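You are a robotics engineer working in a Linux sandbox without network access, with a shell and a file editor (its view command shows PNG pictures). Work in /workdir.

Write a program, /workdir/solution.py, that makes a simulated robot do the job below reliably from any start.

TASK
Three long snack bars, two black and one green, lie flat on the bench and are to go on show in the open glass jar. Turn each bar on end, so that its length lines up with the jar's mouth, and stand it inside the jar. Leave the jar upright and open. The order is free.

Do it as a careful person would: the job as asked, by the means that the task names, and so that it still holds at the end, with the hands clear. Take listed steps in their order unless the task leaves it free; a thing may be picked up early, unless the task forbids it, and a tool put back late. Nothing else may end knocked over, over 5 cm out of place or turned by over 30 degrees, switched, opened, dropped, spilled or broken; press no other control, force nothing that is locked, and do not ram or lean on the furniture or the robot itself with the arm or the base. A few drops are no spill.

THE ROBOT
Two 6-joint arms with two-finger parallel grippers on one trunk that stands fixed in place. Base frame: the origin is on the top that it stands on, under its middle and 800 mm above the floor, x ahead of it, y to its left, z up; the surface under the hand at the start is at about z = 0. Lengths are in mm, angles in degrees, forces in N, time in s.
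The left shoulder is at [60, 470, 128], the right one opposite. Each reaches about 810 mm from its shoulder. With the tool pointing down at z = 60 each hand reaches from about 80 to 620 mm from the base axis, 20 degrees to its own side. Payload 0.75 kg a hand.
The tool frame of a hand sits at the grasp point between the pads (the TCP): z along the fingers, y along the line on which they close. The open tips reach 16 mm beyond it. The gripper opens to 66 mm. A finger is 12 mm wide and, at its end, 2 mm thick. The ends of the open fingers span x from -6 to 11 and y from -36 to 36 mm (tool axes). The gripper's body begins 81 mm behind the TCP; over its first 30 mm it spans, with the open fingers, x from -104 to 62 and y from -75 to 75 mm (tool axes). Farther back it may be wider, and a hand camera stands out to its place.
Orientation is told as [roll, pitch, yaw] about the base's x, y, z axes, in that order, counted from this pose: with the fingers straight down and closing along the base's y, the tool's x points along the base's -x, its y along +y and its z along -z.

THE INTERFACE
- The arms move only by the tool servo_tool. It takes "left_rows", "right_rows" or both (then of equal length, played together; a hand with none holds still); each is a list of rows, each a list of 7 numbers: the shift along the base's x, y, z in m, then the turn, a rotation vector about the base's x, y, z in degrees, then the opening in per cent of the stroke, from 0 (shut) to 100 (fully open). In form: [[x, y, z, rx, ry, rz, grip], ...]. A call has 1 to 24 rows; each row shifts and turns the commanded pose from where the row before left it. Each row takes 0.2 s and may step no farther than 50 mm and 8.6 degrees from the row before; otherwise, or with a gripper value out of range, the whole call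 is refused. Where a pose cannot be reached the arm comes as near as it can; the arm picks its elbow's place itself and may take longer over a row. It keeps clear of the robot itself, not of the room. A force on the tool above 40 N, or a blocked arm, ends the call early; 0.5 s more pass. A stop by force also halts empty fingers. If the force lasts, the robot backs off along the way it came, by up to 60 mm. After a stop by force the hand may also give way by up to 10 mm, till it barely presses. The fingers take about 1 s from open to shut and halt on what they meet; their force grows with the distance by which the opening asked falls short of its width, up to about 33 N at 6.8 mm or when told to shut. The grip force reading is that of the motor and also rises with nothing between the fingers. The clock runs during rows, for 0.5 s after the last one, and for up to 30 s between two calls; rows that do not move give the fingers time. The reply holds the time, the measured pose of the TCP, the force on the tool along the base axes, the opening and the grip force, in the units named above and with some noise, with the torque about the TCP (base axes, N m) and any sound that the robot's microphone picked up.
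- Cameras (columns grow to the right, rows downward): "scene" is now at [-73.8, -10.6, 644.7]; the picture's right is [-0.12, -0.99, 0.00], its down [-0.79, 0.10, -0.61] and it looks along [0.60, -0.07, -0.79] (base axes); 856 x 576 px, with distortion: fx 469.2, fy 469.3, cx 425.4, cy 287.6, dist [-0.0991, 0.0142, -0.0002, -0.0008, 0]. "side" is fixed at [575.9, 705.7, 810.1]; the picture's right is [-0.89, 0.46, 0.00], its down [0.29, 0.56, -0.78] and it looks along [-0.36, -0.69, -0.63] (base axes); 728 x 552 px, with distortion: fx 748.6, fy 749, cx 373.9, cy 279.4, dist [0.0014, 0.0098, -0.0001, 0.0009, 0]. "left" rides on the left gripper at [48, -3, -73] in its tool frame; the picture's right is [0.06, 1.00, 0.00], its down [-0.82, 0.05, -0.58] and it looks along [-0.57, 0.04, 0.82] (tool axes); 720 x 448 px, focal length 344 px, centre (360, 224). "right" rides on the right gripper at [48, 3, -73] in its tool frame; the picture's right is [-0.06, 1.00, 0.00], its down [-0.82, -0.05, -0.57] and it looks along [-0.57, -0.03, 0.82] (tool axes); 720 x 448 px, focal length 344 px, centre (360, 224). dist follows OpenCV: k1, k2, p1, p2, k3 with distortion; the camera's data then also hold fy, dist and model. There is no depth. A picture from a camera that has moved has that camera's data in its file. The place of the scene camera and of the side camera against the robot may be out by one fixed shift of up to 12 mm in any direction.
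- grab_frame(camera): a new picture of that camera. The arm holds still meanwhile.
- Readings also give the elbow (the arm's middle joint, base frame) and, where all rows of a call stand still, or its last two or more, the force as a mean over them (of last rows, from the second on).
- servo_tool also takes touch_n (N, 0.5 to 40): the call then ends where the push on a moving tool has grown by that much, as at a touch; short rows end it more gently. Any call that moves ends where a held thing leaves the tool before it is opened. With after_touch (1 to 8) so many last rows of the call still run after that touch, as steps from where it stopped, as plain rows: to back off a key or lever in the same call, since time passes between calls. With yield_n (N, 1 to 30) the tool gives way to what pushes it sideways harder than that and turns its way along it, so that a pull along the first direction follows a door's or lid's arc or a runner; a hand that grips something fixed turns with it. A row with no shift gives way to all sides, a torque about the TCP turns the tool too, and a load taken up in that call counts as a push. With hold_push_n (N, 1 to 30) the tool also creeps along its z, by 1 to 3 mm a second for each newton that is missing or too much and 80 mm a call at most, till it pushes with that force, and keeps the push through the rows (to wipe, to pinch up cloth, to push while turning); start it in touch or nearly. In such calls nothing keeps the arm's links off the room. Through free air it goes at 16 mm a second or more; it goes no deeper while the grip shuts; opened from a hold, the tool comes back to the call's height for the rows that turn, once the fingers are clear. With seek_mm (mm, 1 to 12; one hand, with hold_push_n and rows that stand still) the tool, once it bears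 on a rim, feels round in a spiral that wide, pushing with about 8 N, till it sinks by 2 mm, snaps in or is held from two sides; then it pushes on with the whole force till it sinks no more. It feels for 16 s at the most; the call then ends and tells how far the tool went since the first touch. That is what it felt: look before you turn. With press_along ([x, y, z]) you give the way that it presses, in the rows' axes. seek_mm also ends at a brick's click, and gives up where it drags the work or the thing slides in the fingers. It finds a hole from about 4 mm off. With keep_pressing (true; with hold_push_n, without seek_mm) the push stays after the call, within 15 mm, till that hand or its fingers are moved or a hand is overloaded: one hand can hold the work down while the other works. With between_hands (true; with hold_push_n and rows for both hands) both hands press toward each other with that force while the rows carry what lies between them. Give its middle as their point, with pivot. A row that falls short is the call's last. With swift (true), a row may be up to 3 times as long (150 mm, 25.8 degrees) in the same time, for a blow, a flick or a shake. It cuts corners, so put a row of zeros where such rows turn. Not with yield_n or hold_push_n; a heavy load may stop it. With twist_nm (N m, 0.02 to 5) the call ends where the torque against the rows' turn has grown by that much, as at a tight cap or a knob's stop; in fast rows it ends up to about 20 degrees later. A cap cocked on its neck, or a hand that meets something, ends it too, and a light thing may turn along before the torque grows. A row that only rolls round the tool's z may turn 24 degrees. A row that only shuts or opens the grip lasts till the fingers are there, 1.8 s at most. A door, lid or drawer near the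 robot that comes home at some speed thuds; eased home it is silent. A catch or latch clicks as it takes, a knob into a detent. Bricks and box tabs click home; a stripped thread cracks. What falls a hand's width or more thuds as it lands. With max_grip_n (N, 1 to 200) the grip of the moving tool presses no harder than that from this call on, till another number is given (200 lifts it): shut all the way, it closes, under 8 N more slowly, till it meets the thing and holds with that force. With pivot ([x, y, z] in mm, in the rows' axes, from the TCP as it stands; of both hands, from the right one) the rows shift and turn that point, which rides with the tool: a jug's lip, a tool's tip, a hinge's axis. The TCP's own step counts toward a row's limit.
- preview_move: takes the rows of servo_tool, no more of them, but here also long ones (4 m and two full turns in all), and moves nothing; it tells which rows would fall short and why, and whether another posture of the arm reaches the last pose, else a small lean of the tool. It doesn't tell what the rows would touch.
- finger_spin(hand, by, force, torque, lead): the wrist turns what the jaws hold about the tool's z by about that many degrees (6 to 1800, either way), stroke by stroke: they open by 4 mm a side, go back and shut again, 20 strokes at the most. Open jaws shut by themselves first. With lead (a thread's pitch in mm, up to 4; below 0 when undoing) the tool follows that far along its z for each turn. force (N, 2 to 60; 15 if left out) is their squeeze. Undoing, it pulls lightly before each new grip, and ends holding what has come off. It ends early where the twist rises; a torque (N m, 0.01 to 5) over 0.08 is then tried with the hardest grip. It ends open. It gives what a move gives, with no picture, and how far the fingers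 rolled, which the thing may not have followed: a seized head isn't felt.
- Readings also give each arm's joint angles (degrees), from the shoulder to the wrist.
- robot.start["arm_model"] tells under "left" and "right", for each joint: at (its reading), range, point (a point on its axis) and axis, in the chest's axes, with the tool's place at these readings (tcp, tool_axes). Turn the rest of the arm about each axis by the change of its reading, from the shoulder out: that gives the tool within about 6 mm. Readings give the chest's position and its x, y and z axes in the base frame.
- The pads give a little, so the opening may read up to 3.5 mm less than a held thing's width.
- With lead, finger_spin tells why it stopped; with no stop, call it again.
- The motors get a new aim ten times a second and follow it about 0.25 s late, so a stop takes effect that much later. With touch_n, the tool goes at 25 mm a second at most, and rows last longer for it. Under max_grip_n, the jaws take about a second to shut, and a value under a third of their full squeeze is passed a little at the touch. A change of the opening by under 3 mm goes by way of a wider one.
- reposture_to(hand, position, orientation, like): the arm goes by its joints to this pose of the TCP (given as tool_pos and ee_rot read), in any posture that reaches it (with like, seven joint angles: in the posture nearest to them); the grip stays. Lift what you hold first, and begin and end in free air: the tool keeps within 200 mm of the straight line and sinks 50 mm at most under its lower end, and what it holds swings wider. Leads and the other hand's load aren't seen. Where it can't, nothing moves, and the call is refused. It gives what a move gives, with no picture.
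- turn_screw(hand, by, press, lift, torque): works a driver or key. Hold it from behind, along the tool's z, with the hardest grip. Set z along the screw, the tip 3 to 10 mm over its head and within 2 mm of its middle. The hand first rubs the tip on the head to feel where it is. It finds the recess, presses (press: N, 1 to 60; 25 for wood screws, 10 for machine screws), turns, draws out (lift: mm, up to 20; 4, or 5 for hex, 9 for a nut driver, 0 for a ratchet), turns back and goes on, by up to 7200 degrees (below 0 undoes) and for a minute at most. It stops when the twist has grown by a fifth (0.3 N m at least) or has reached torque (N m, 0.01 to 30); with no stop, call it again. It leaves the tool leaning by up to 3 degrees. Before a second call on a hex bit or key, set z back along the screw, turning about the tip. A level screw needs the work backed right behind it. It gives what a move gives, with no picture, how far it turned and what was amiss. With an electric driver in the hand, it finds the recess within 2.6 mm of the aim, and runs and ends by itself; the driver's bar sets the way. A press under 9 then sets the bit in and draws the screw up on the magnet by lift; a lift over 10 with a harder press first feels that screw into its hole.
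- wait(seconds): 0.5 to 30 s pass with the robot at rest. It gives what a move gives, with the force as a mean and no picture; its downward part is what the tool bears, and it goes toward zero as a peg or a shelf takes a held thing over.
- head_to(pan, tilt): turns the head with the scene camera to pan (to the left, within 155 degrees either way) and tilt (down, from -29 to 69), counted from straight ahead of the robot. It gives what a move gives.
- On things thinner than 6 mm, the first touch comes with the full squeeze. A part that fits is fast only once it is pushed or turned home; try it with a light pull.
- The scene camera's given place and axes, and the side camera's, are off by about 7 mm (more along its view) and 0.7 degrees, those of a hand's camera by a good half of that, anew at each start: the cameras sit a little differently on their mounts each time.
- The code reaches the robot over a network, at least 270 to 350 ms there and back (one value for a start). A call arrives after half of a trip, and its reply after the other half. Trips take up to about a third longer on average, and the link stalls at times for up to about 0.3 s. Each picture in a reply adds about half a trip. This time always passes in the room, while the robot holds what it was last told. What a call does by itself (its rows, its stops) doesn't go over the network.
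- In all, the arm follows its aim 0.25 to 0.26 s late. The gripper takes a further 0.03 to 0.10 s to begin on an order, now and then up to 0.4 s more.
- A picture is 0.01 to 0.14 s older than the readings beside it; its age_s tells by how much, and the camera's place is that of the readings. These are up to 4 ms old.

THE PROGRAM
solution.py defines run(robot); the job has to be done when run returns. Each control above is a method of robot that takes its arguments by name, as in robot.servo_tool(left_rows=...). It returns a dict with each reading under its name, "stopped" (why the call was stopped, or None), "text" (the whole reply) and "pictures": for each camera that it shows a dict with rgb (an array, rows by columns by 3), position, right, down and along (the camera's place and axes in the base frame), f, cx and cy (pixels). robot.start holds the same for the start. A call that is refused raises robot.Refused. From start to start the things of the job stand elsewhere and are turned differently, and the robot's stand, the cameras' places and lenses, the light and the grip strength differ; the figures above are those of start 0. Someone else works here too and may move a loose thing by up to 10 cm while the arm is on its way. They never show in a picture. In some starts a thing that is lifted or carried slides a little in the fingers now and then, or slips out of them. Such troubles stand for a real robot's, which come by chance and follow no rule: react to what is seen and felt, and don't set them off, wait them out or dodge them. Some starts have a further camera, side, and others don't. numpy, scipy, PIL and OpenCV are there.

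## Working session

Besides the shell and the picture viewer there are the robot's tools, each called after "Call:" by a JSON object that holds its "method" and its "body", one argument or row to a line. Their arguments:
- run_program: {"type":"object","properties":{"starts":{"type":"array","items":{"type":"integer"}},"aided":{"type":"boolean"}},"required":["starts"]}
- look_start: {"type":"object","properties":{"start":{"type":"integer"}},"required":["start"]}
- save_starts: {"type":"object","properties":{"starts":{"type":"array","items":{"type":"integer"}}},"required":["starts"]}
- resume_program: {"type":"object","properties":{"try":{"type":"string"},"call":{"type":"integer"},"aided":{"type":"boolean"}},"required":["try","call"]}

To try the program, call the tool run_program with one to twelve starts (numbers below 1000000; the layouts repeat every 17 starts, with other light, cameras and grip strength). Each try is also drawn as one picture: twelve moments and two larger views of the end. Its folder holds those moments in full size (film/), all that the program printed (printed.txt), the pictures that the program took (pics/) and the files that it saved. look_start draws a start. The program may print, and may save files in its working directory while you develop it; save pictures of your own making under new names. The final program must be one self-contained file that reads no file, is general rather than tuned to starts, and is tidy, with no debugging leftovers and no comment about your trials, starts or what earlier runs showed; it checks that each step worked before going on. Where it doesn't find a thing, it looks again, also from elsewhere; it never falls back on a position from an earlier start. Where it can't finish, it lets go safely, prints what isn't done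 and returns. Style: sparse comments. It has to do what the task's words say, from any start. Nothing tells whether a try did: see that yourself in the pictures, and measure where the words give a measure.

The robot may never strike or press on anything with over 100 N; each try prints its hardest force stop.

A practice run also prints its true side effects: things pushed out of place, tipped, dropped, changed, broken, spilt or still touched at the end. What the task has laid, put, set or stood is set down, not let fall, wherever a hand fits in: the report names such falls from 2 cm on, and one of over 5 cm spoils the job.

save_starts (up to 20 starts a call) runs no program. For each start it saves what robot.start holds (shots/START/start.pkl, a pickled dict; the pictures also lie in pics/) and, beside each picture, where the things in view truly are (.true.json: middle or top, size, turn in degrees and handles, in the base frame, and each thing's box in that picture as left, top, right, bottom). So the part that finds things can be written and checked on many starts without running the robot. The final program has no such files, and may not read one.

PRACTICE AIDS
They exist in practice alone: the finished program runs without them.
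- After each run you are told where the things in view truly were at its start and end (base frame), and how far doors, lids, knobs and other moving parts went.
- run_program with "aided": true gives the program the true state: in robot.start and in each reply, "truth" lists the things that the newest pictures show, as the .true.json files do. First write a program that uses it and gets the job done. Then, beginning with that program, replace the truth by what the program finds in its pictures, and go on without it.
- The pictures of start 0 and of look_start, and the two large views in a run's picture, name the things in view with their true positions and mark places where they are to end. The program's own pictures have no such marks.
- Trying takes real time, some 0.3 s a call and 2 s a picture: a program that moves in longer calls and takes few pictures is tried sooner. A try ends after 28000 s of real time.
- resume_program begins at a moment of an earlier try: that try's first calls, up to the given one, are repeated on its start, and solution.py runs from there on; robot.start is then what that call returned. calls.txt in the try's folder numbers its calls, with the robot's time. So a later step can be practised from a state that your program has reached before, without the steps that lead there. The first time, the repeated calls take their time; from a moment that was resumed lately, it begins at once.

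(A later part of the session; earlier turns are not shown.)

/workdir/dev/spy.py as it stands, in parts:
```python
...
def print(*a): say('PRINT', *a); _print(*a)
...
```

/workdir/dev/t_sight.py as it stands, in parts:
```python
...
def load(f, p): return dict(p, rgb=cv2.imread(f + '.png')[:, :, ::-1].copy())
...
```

View /workdir/runs/054_start2085/film.png

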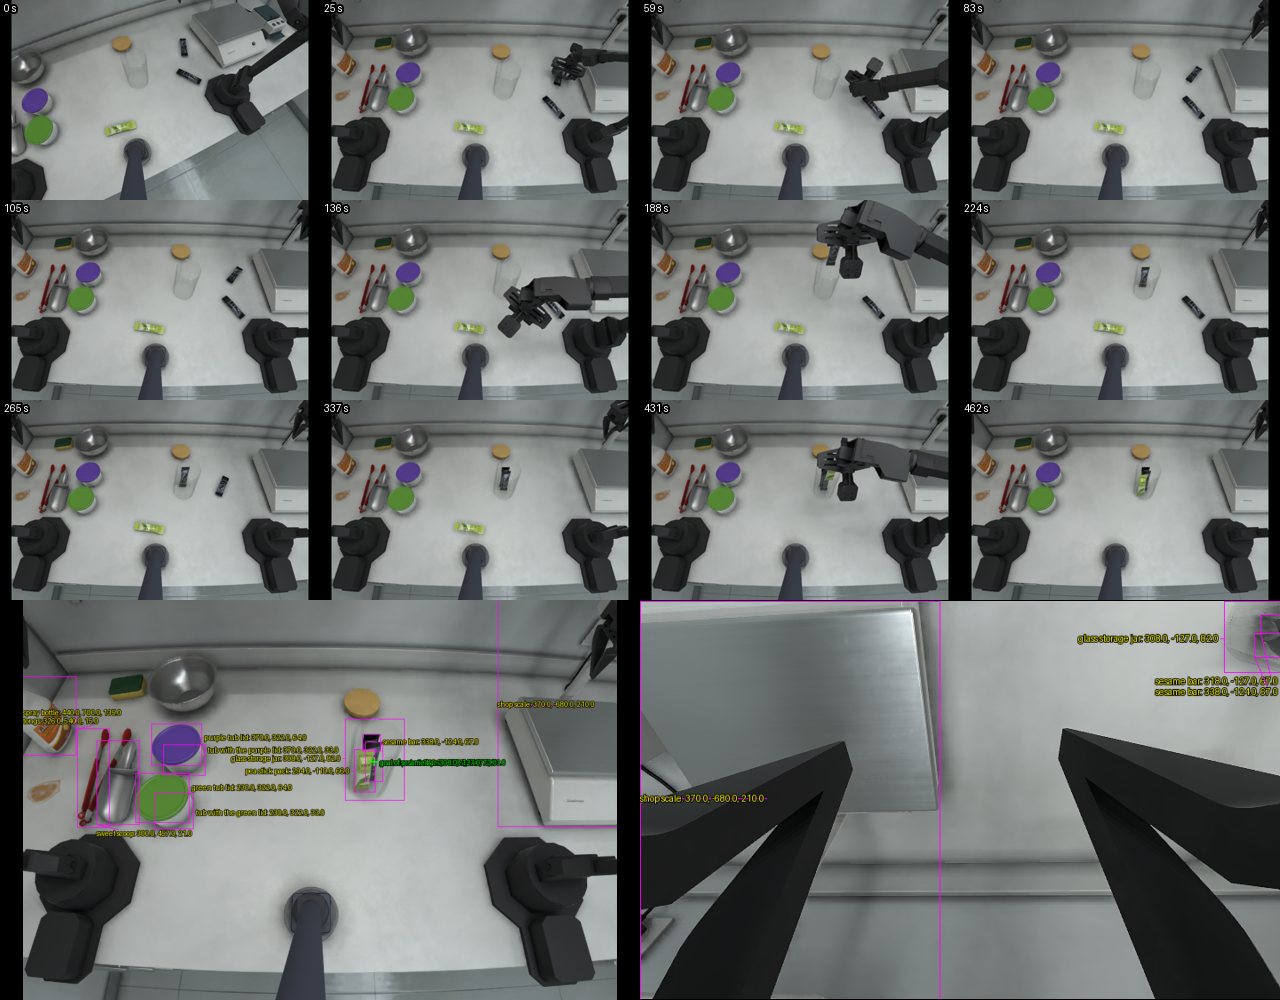

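```bash
cd /workdir && cat dev/t_held.py; echo ------; head -5 runs/054_start2085/calls.txt | cut -c1-400; echo ...; grep -n -i -B3 -A3 "left the tool\|stopped" runs/054_start2085/calls.txt | cut -c1-330; echo -----; grep -n -i -B6 -A3 "limit\|stopped" runs/054_start2081/calls.txt | cut -c1-330; ls runs/054_start2085/pics | head -100 | tr '\n' ' '
```

```text
from t_sight import *
def droop(view, centre, axes):
    background = np.array([[-32, y, z] for y in range(-8, 9, 2) for z in range(20, 30, 2)])
    background = np.median(sample(view.rgb, view.project(place(background, centre, axes))), 0)
    unlike = np.minimum(norm(view.rgb - background), 0.35)
    near_flanks = mirrored(np.linspace([-32, 16.3, 1], [-32, 11.7, 8], 8)), mirrored(np.tile([0, 0.84, 0.55], (8, 1)))
    far_back = np.linspace([32, -7, BAR_MID], [32, 7, BAR_MID], 8), np.tile(UP, (8, 1))
    def parts(x):
        turned = axes @ turn(2, x[:, 5]) @ turn(1, x[:, 4]) @ turn(0, x[:, 3])
        middle = centre + (PINCH_AT * EX + x[:, :3]) @ axes.T - turned @ (PINCH_AT * EX)
        return [rate(view.step(unlike, place(points, middle, turned), place(outward, 0 * middle, turned)), 0.35) for points, outward in (near_flanks, far_back)]
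    x, quality = best_fit(lambda x: sum(parts(x)) / 2, np.zeros(6), [0, 2, 6, 8, 10, 8], 6000)
    return x, quality, np.ravel(parts(x[None]))
def one(d):
    out = []; mounts = {s: (camera_mount(s)[0], .55) for s in SIGN}; armed = {}
    for f, side, p in pics(d):
        picture = load(f, p); z = p['position'][2]
        if z < 110 and abs(p['along'][2]) < 0.25:
            m = fit_mount(picture, side, 66); armed[side] = True
            if m[1] > mounts[side][1]: mounts[side] = m
        elif armed.get(side) and z > 330 and p['along'][2] < -.8 and burnt_out(picture) <= .1:
            if fit_mount(picture, side, 66)[1] > .8: continue
            armed[side] = False
            view = view_at(picture, side, mounts[side][0], np.zeros(3), np.eye(3))
            out.append(dict(f=f, side=side, p=p, mount=mounts[side][0], fit=droop(view, *PINCH.load)))
    return out
if __name__ == '__main__':
    dirs = sorted(d for pat in ['024*', '026*', '028*', '030*', '031*', '034*', '036*', '037*', '041*', '04[3-9]*'] for d in glob.glob('../runs/' + pat))
    R = sum(Pool(2).map(one, dirs, 1), []); pickle.dump(R, open('/tmp/held.pkl', 'wb')); print(len(R))
    np.set_printoptions(precision=2, suppress=True, linewidth=200)
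    R.sort(key=lambda r: r['fit'][1]); tiles = []
    print(np.array([r['fit'][1] for r in R]))
    for r in R[:12] + sorted(R[12:], key=lambda r: -abs(r['fit'][0][4]))[:8]:
        print(r['f'][8:], *r['fit'])
        im = cv2.imread(r['f'] + '.png')[60:330, 180:540].copy(); cv2.putText(im, '%s q%.2f d%.0f' % (r['f'][8:21], r['fit'][1], -r['fit'][0][4]), (4, 262), 0, .55, (0, 255, 255), 2); tiles.append(im)
    cv2.imwrite('/tmp/z.png', np.vstack([np.hstack(tiles[i:i + 5]) for i in range(0, 20, 5)]))
------
1 1.8 s servo_tool
2 3.4 s head_to
3 3.8 s grab_frame
4 9.4 s servo_tool
5 11.5 s servo_tool
...
-----
000_left.json 000_left.png 000_right.json 000_right.png 000_scene.json 000_scene.png 000_side.json 000_side.png 003_scene.json 003_scene.png 008_right.json 008_right.png 029_scene.json 029_scene.png 035_right.json 035_right.png 038_right.json 038_right.png 047_scene.json 047_scene.png 053_right.json 053_right.png 055_right.json 055_right.png 063_scene.json 063_scene.png 069_right.json 069_right.png 087_scene.json 087_scene.png 092_right.json 092_right.png 094_right.json 094_right.png 101_right.json 101_right.png 104_right.json 104_right.png 106_right.json 106_right.png 108_right.json 108_right.png 121_right.json 121_right.png 125_scene.json 125_scene.png 129_right.json 129_right.png 145_scene.json 145_scene.png 149_right.json 149_right.png 154_right.json 154_right.png 163_right.json 163_right.png 166_right.json 166_right.png 170_right.json 170_right.png 174_right.json 174_right.png 181_right.json 181_right.png 185_scene.json 185_scene.png 189_left.json 189_left.png 207_scene.json 207_scene.png 211_right.json 211_right.png 214_right.json 214_right.png 225_right.json 225_right.png 227_right.json 227_right.png 233_right.json 233_right.png 238_right.json 238_right.png 245_right.json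 245_right.png 249_scene.json 249_scene.png 
```

```bash
cd /workdir && cat > /tmp/sheet.py <<'EOF'
import glob, json, cv2, numpy as np, sys, os
def hand_pics(d):
    out=[]
    for j in sorted(glob.glob(d+'/pics/*.json')):
        n=os.path.basename(j)[:-5]
        if n.startswith('000'): continue
        p=json.load(open(j))
        out.append((n,j[:-5]+'.png',p))
    return out
for name,pat in (('a','runs/053_*'),('b','runs/054_*')):
    rows=[]
    for d in sorted(glob.glob(pat)):
        P=hand_pics(d)
        groups=[];g=[]
        for n,f,p in P:
            if 'scene' in n:
                if g: groups.append(g)
                g=[]
            else: g.append((n,f,p))
        if g: groups.append(g)
        tiles=[];last=None
        for g in groups:
            over=[x for x in g if x[2]['along'][2]<-.8 and x[2]['position'][2]>215]
            if len(over)>=5:
                low=min(over,key=lambda x:x[2]['position'][2])
                tiles.append(low); last=over[-1]
        tiles.append(last)
        print(d,[t[0] for t in tiles])
        ims=[]
        for n,f,p in tiles[-4:]:
            im=cv2.imread(f)
            im=cv2.resize(im[20:428,120:600] if n!=last[0] else im[0:300,184:537],(240,204),interpolation=cv2.INTER_AREA)
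            cv2.putText(im,d[-4:]+' '+n[:3],(3,198),0,.45,(0,255,255),1); ims.append(im)
        while len(ims)<4: ims.append(0*ims[0])
        rows.append(np.hstack(ims))
    cv2.imwrite('/tmp/sheet_%s.png'%name,np.hstack([np.vstack(rows[:5]),np.vstack(rows[5:])]))
EOF
python3 /tmp/sheet.py
```

```text
runs/053_start2067 ['031_left', '096_left', '156_left', '164_left']
runs/053_start2068 ['066_right', '136_right', '196_right', '204_right']
runs/053_start2069 ['031_right', '078_right', '138_right', '146_right']
runs/053_start2070 ['032_right', '108_right', '170_right', '177_right']
runs/053_start2071 ['032_left', '085_left', '143_left', '151_left']
runs/053_start2072 ['034_right', '088_right', '154_right', '161_right']
runs/053_start2073 ['046_left', '150_left', '208_left', '216_left']
runs/053_start2074 ['037_right', '113_right', '177_right', '185_right']
runs/053_start2075 ['039_left', '161_left', '235_left', '242_left']
runs/053_start2076 ['035_right', '124_right', '183_right', '191_right']
runs/054_start2077 ['030_right', '078_right', '141_right', '149_right']
runs/054_start2078 ['033_right', '081_right', '145_right', '153_right']
runs/054_start2079 ['039_left', '112_left', '171_left', '179_left']
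runs/054_start2080 ['036_right', '081_right', '142_right', '150_right']
runs/054_start2081 ['056_right', '104_right', '183_right', '190_right']
runs/054_start2082 ['038_right', '111_right', '173_right', '180_right']
runs/054_start2083 ['037_right', '076_right', '166_right', '173_right']
runs/054_start2084 ['031_left', '111_left', '163_left', '171_left']
runs/054_start2085 ['108_right', '174_right', '238_right', '245_right']
runs/054_start2086 ['033_right', '080_right', '141_right', '149_right']
```

View /tmp/sheet_a.png

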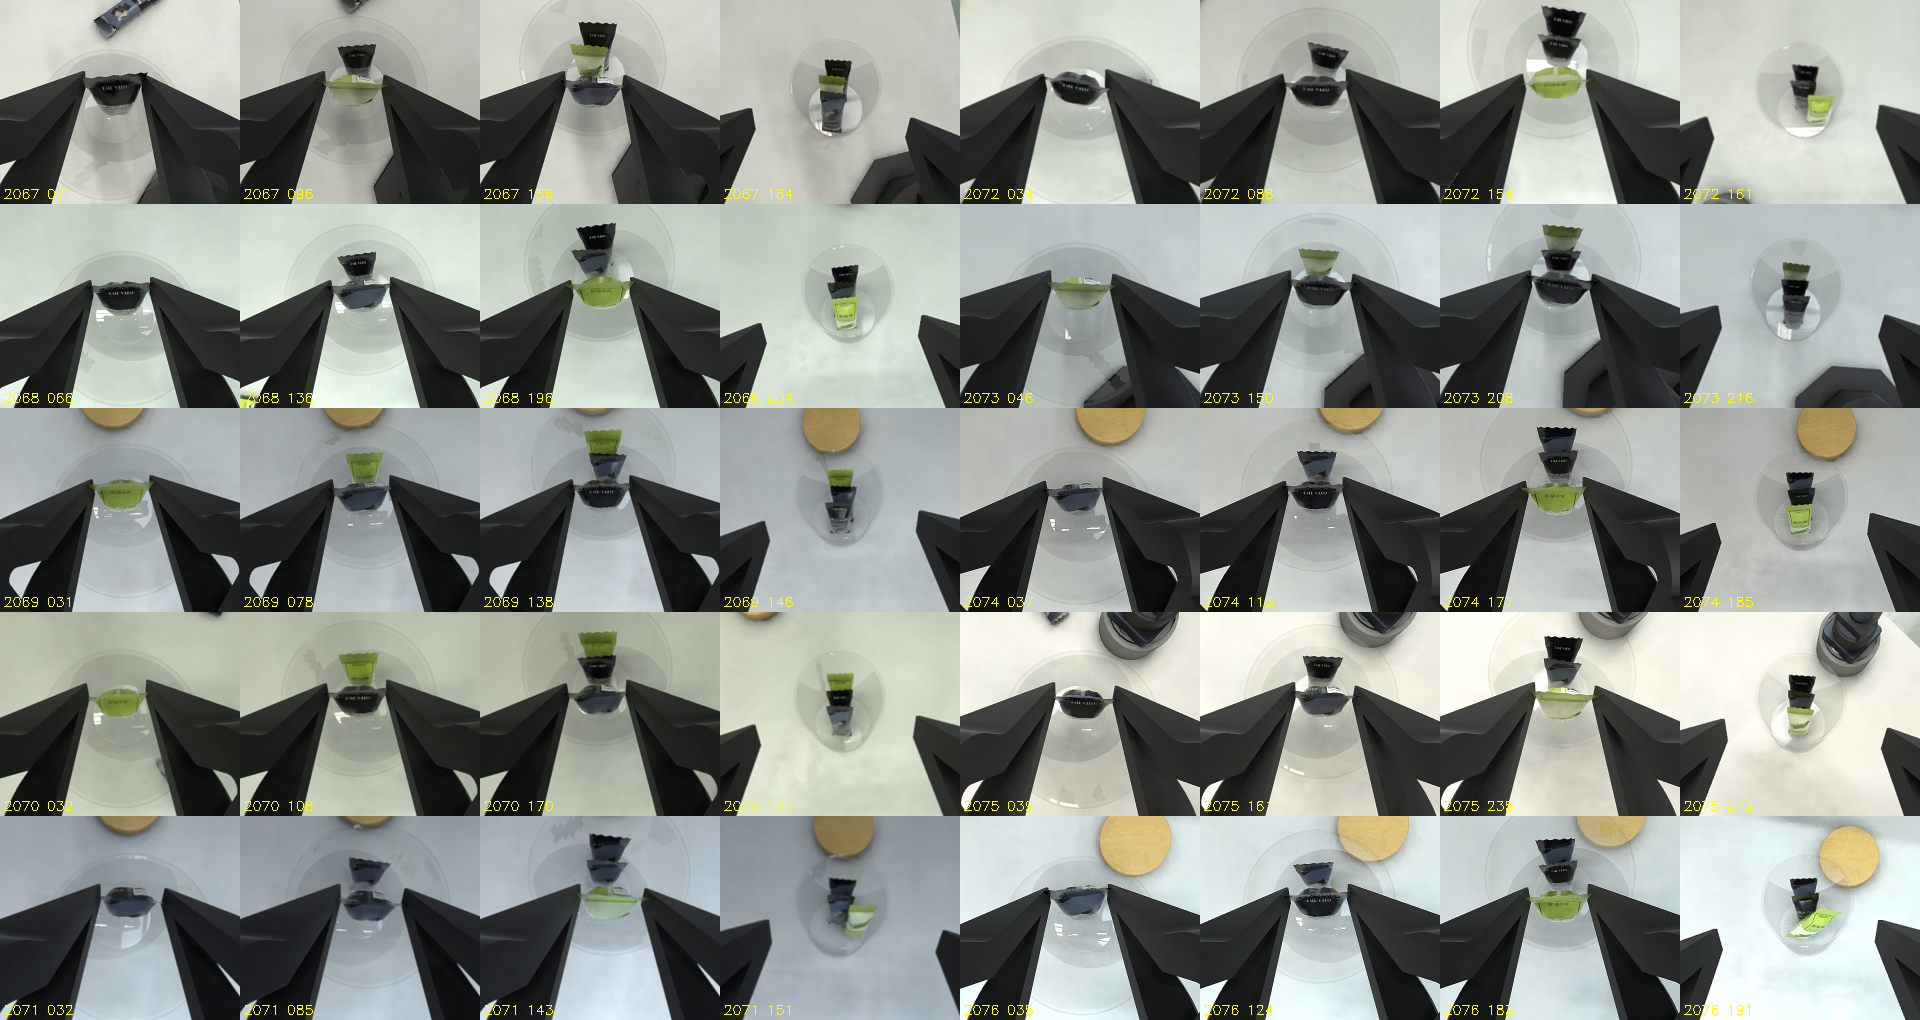

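View /tmp/sheet_b.png

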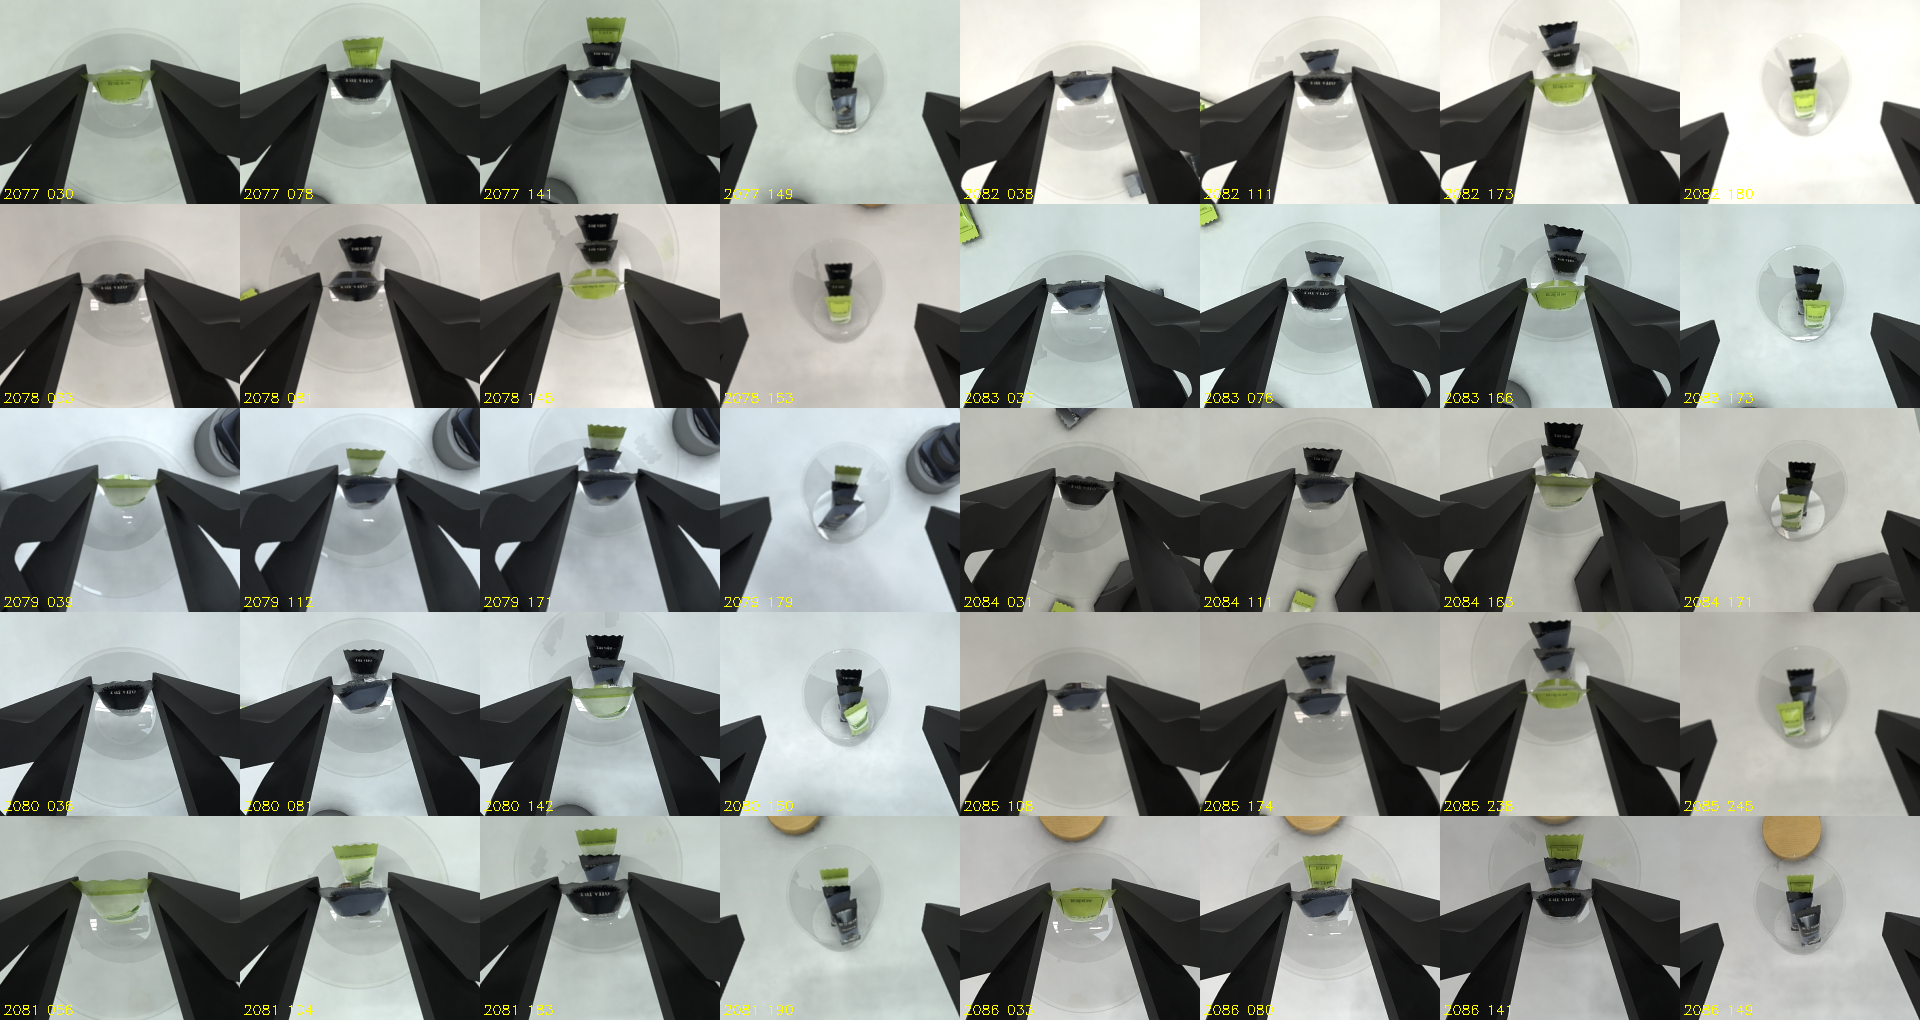

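```bash
cd /workdir && cat runs/054_start2081/printed.txt; ls runs/054_start2081/pics/*.png | xargs -n1 basename | tr '\n' ' '; echo; python3 - <<'EOF'
import glob, cv2, numpy as np, os
fs=[f for f in sorted(glob.glob('runs/054_start2081/pics/*.png')) if not os.path.basename(f).startswith('000')]
t=[]
for f in fs:
    im=cv2.resize(cv2.imread(f),(320,208),interpolation=cv2.INTER_AREA); cv2.putText(im,os.path.basename(f)[:-4],(3,200),0,.5,(0,255,255),1); t.append(im)
while len(t)%6: t.append(0*t[0])
cv2.imwrite('/tmp/z.png',np.vstack([np.hstack(t[i:i+6]) for i in range(0,len(t),6)]))
EOF
```

```text
the right arm stopped: stopped in row 2 (right hand): the force on the tool passed its limit at 40 N (the readings are from after the stop); the commanded pose is now the measured one
the fingers missed the black bar
000_left.png 000_right.png 000_scene.png 000_side.png 004_scene.png 009_right.png 013_right.png 021_scene.png 027_right.png 031_right.png 041_right.png 046_right.png 050_right.png 056_right.png 071_right.png 075_scene.png 080_right.png 082_right.png 092_right.png 096_right.png 099_right.png 104_right.png 112_right.png 116_scene.png 121_right.png 132_scene.png 136_right.png 155_scene.png 159_right.png 163_right.png 174_right.png 176_right.png 178_right.png 183_right.png 190_right.png 194_scene.png 
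```

View /tmp/z.png

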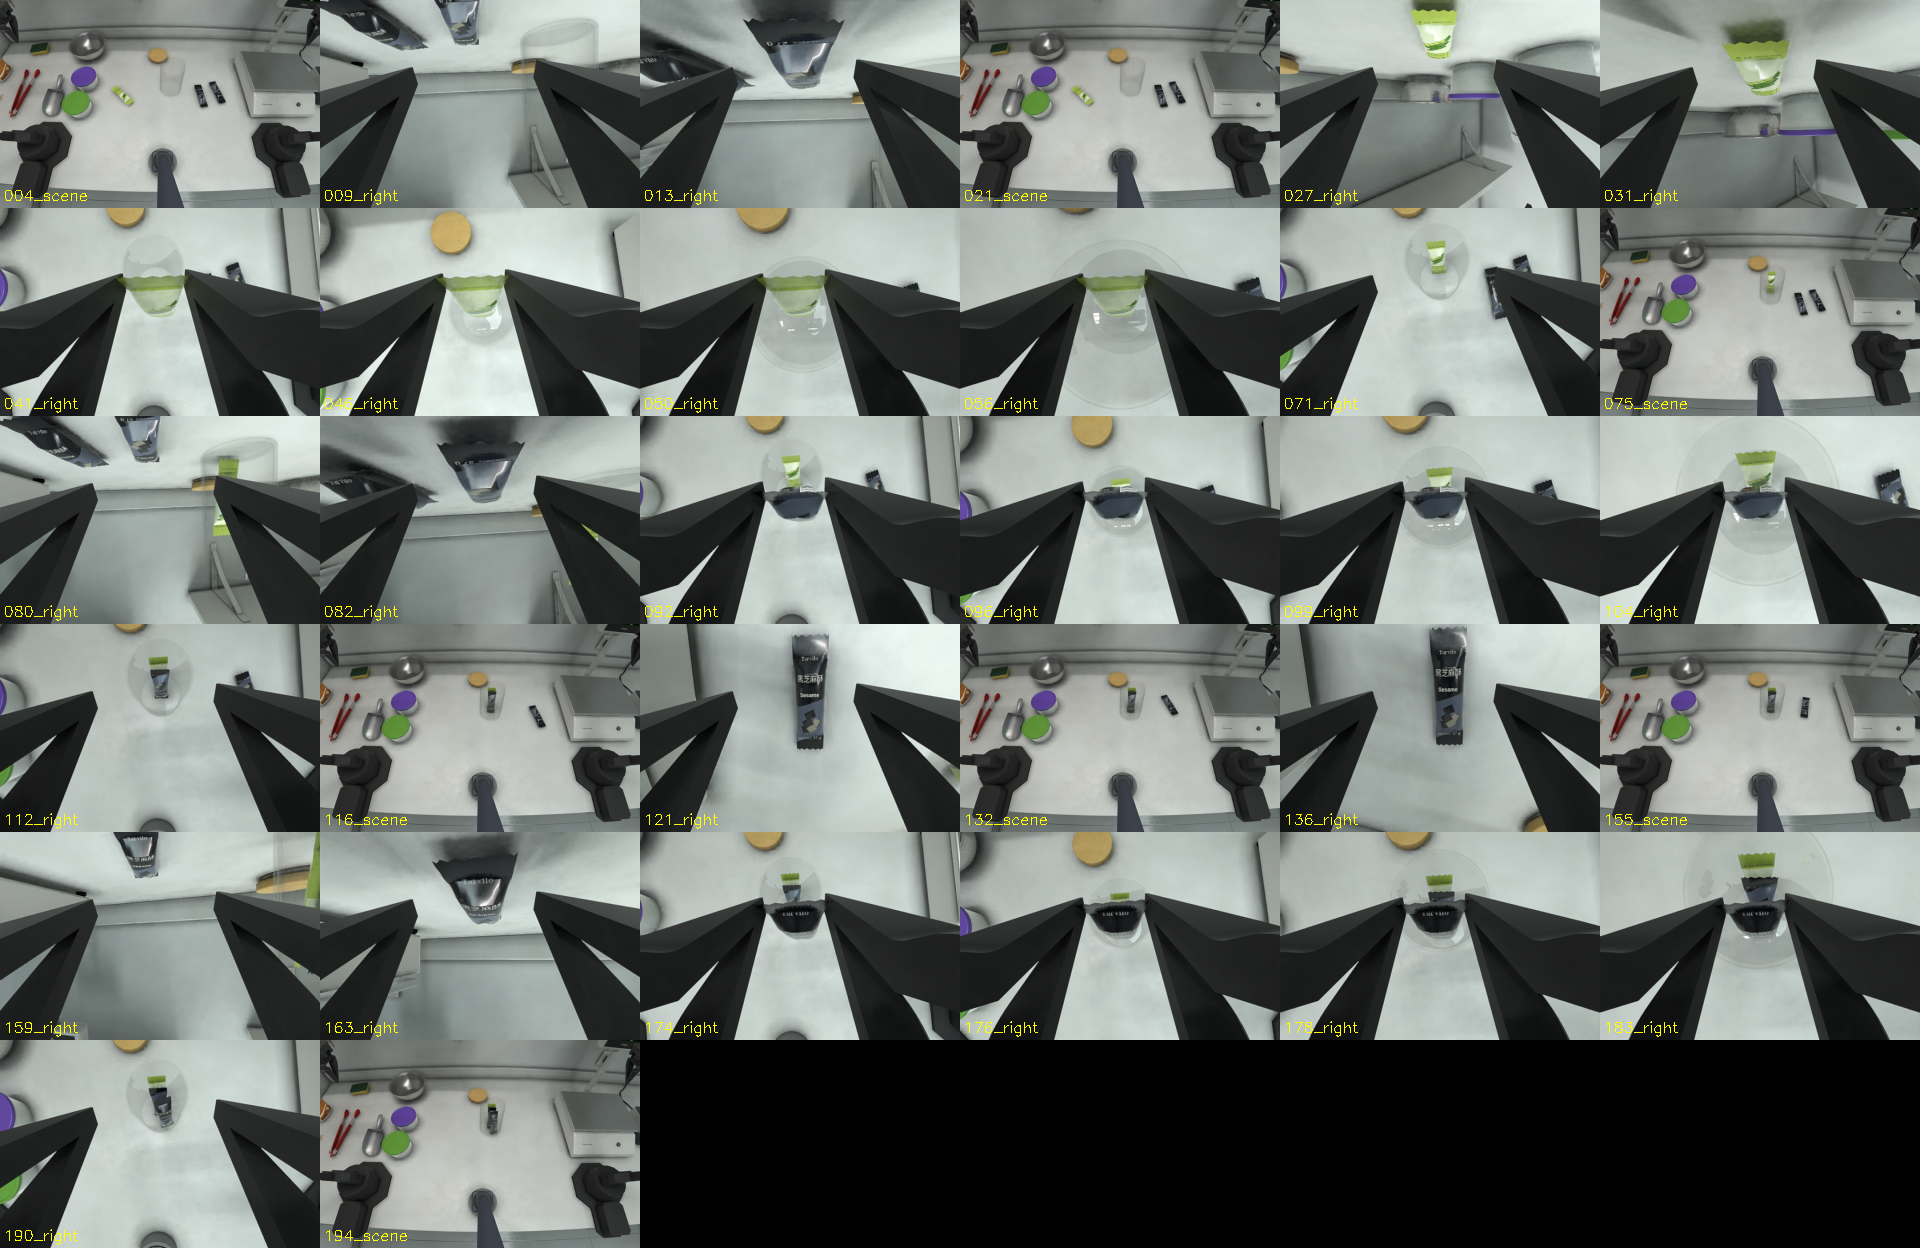

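```bash
cd /workdir && cmp solution.py runs/054_start2086/solution.py && cmp solution.py runs/053_start2067/solution.py && echo same && grep -nE "truth|open\(|imwrite|pickle|np\.load|np\.save" solution.py; python3 -m py_compile solution.py && echo ok; for d in runs/053_* runs/054_*; do [ -s $d/printed.txt ] && { echo "$d"; cut -c1-110 $d/printed.txt; }; done
```

```text
same
ok
runs/053_start2068
the black bar is not seen where it was
runs/053_start2072
the black bar is not seen where it was
runs/053_start2073
the black bar is not seen where it was
the left arm does not get where it should
the fingers missed the black bar
runs/053_start2075
the left arm stopped: stopped in row 6 (left hand): the held thing left the tool; the commanded pose is now th
the left arm stopped: stopped in row 2 (left hand): the held thing left the tool; the commanded pose is now th
runs/053_start2076
the fingers missed the black bar
runs/054_start2081
the right arm stopped: stopped in row 2 (right hand): the force on the tool passed its limit at 40 N (the read
the fingers missed the black bar
runs/054_start2084
the black bar is not seen where it was
runs/054_start2085
the right arm stopped: stopped in row 6 (right hand): the held thing left the tool; the commanded pose is now 
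the right arm stopped: stopped in row 6 (right hand): the held thing left the tool; the commanded pose is now 
```

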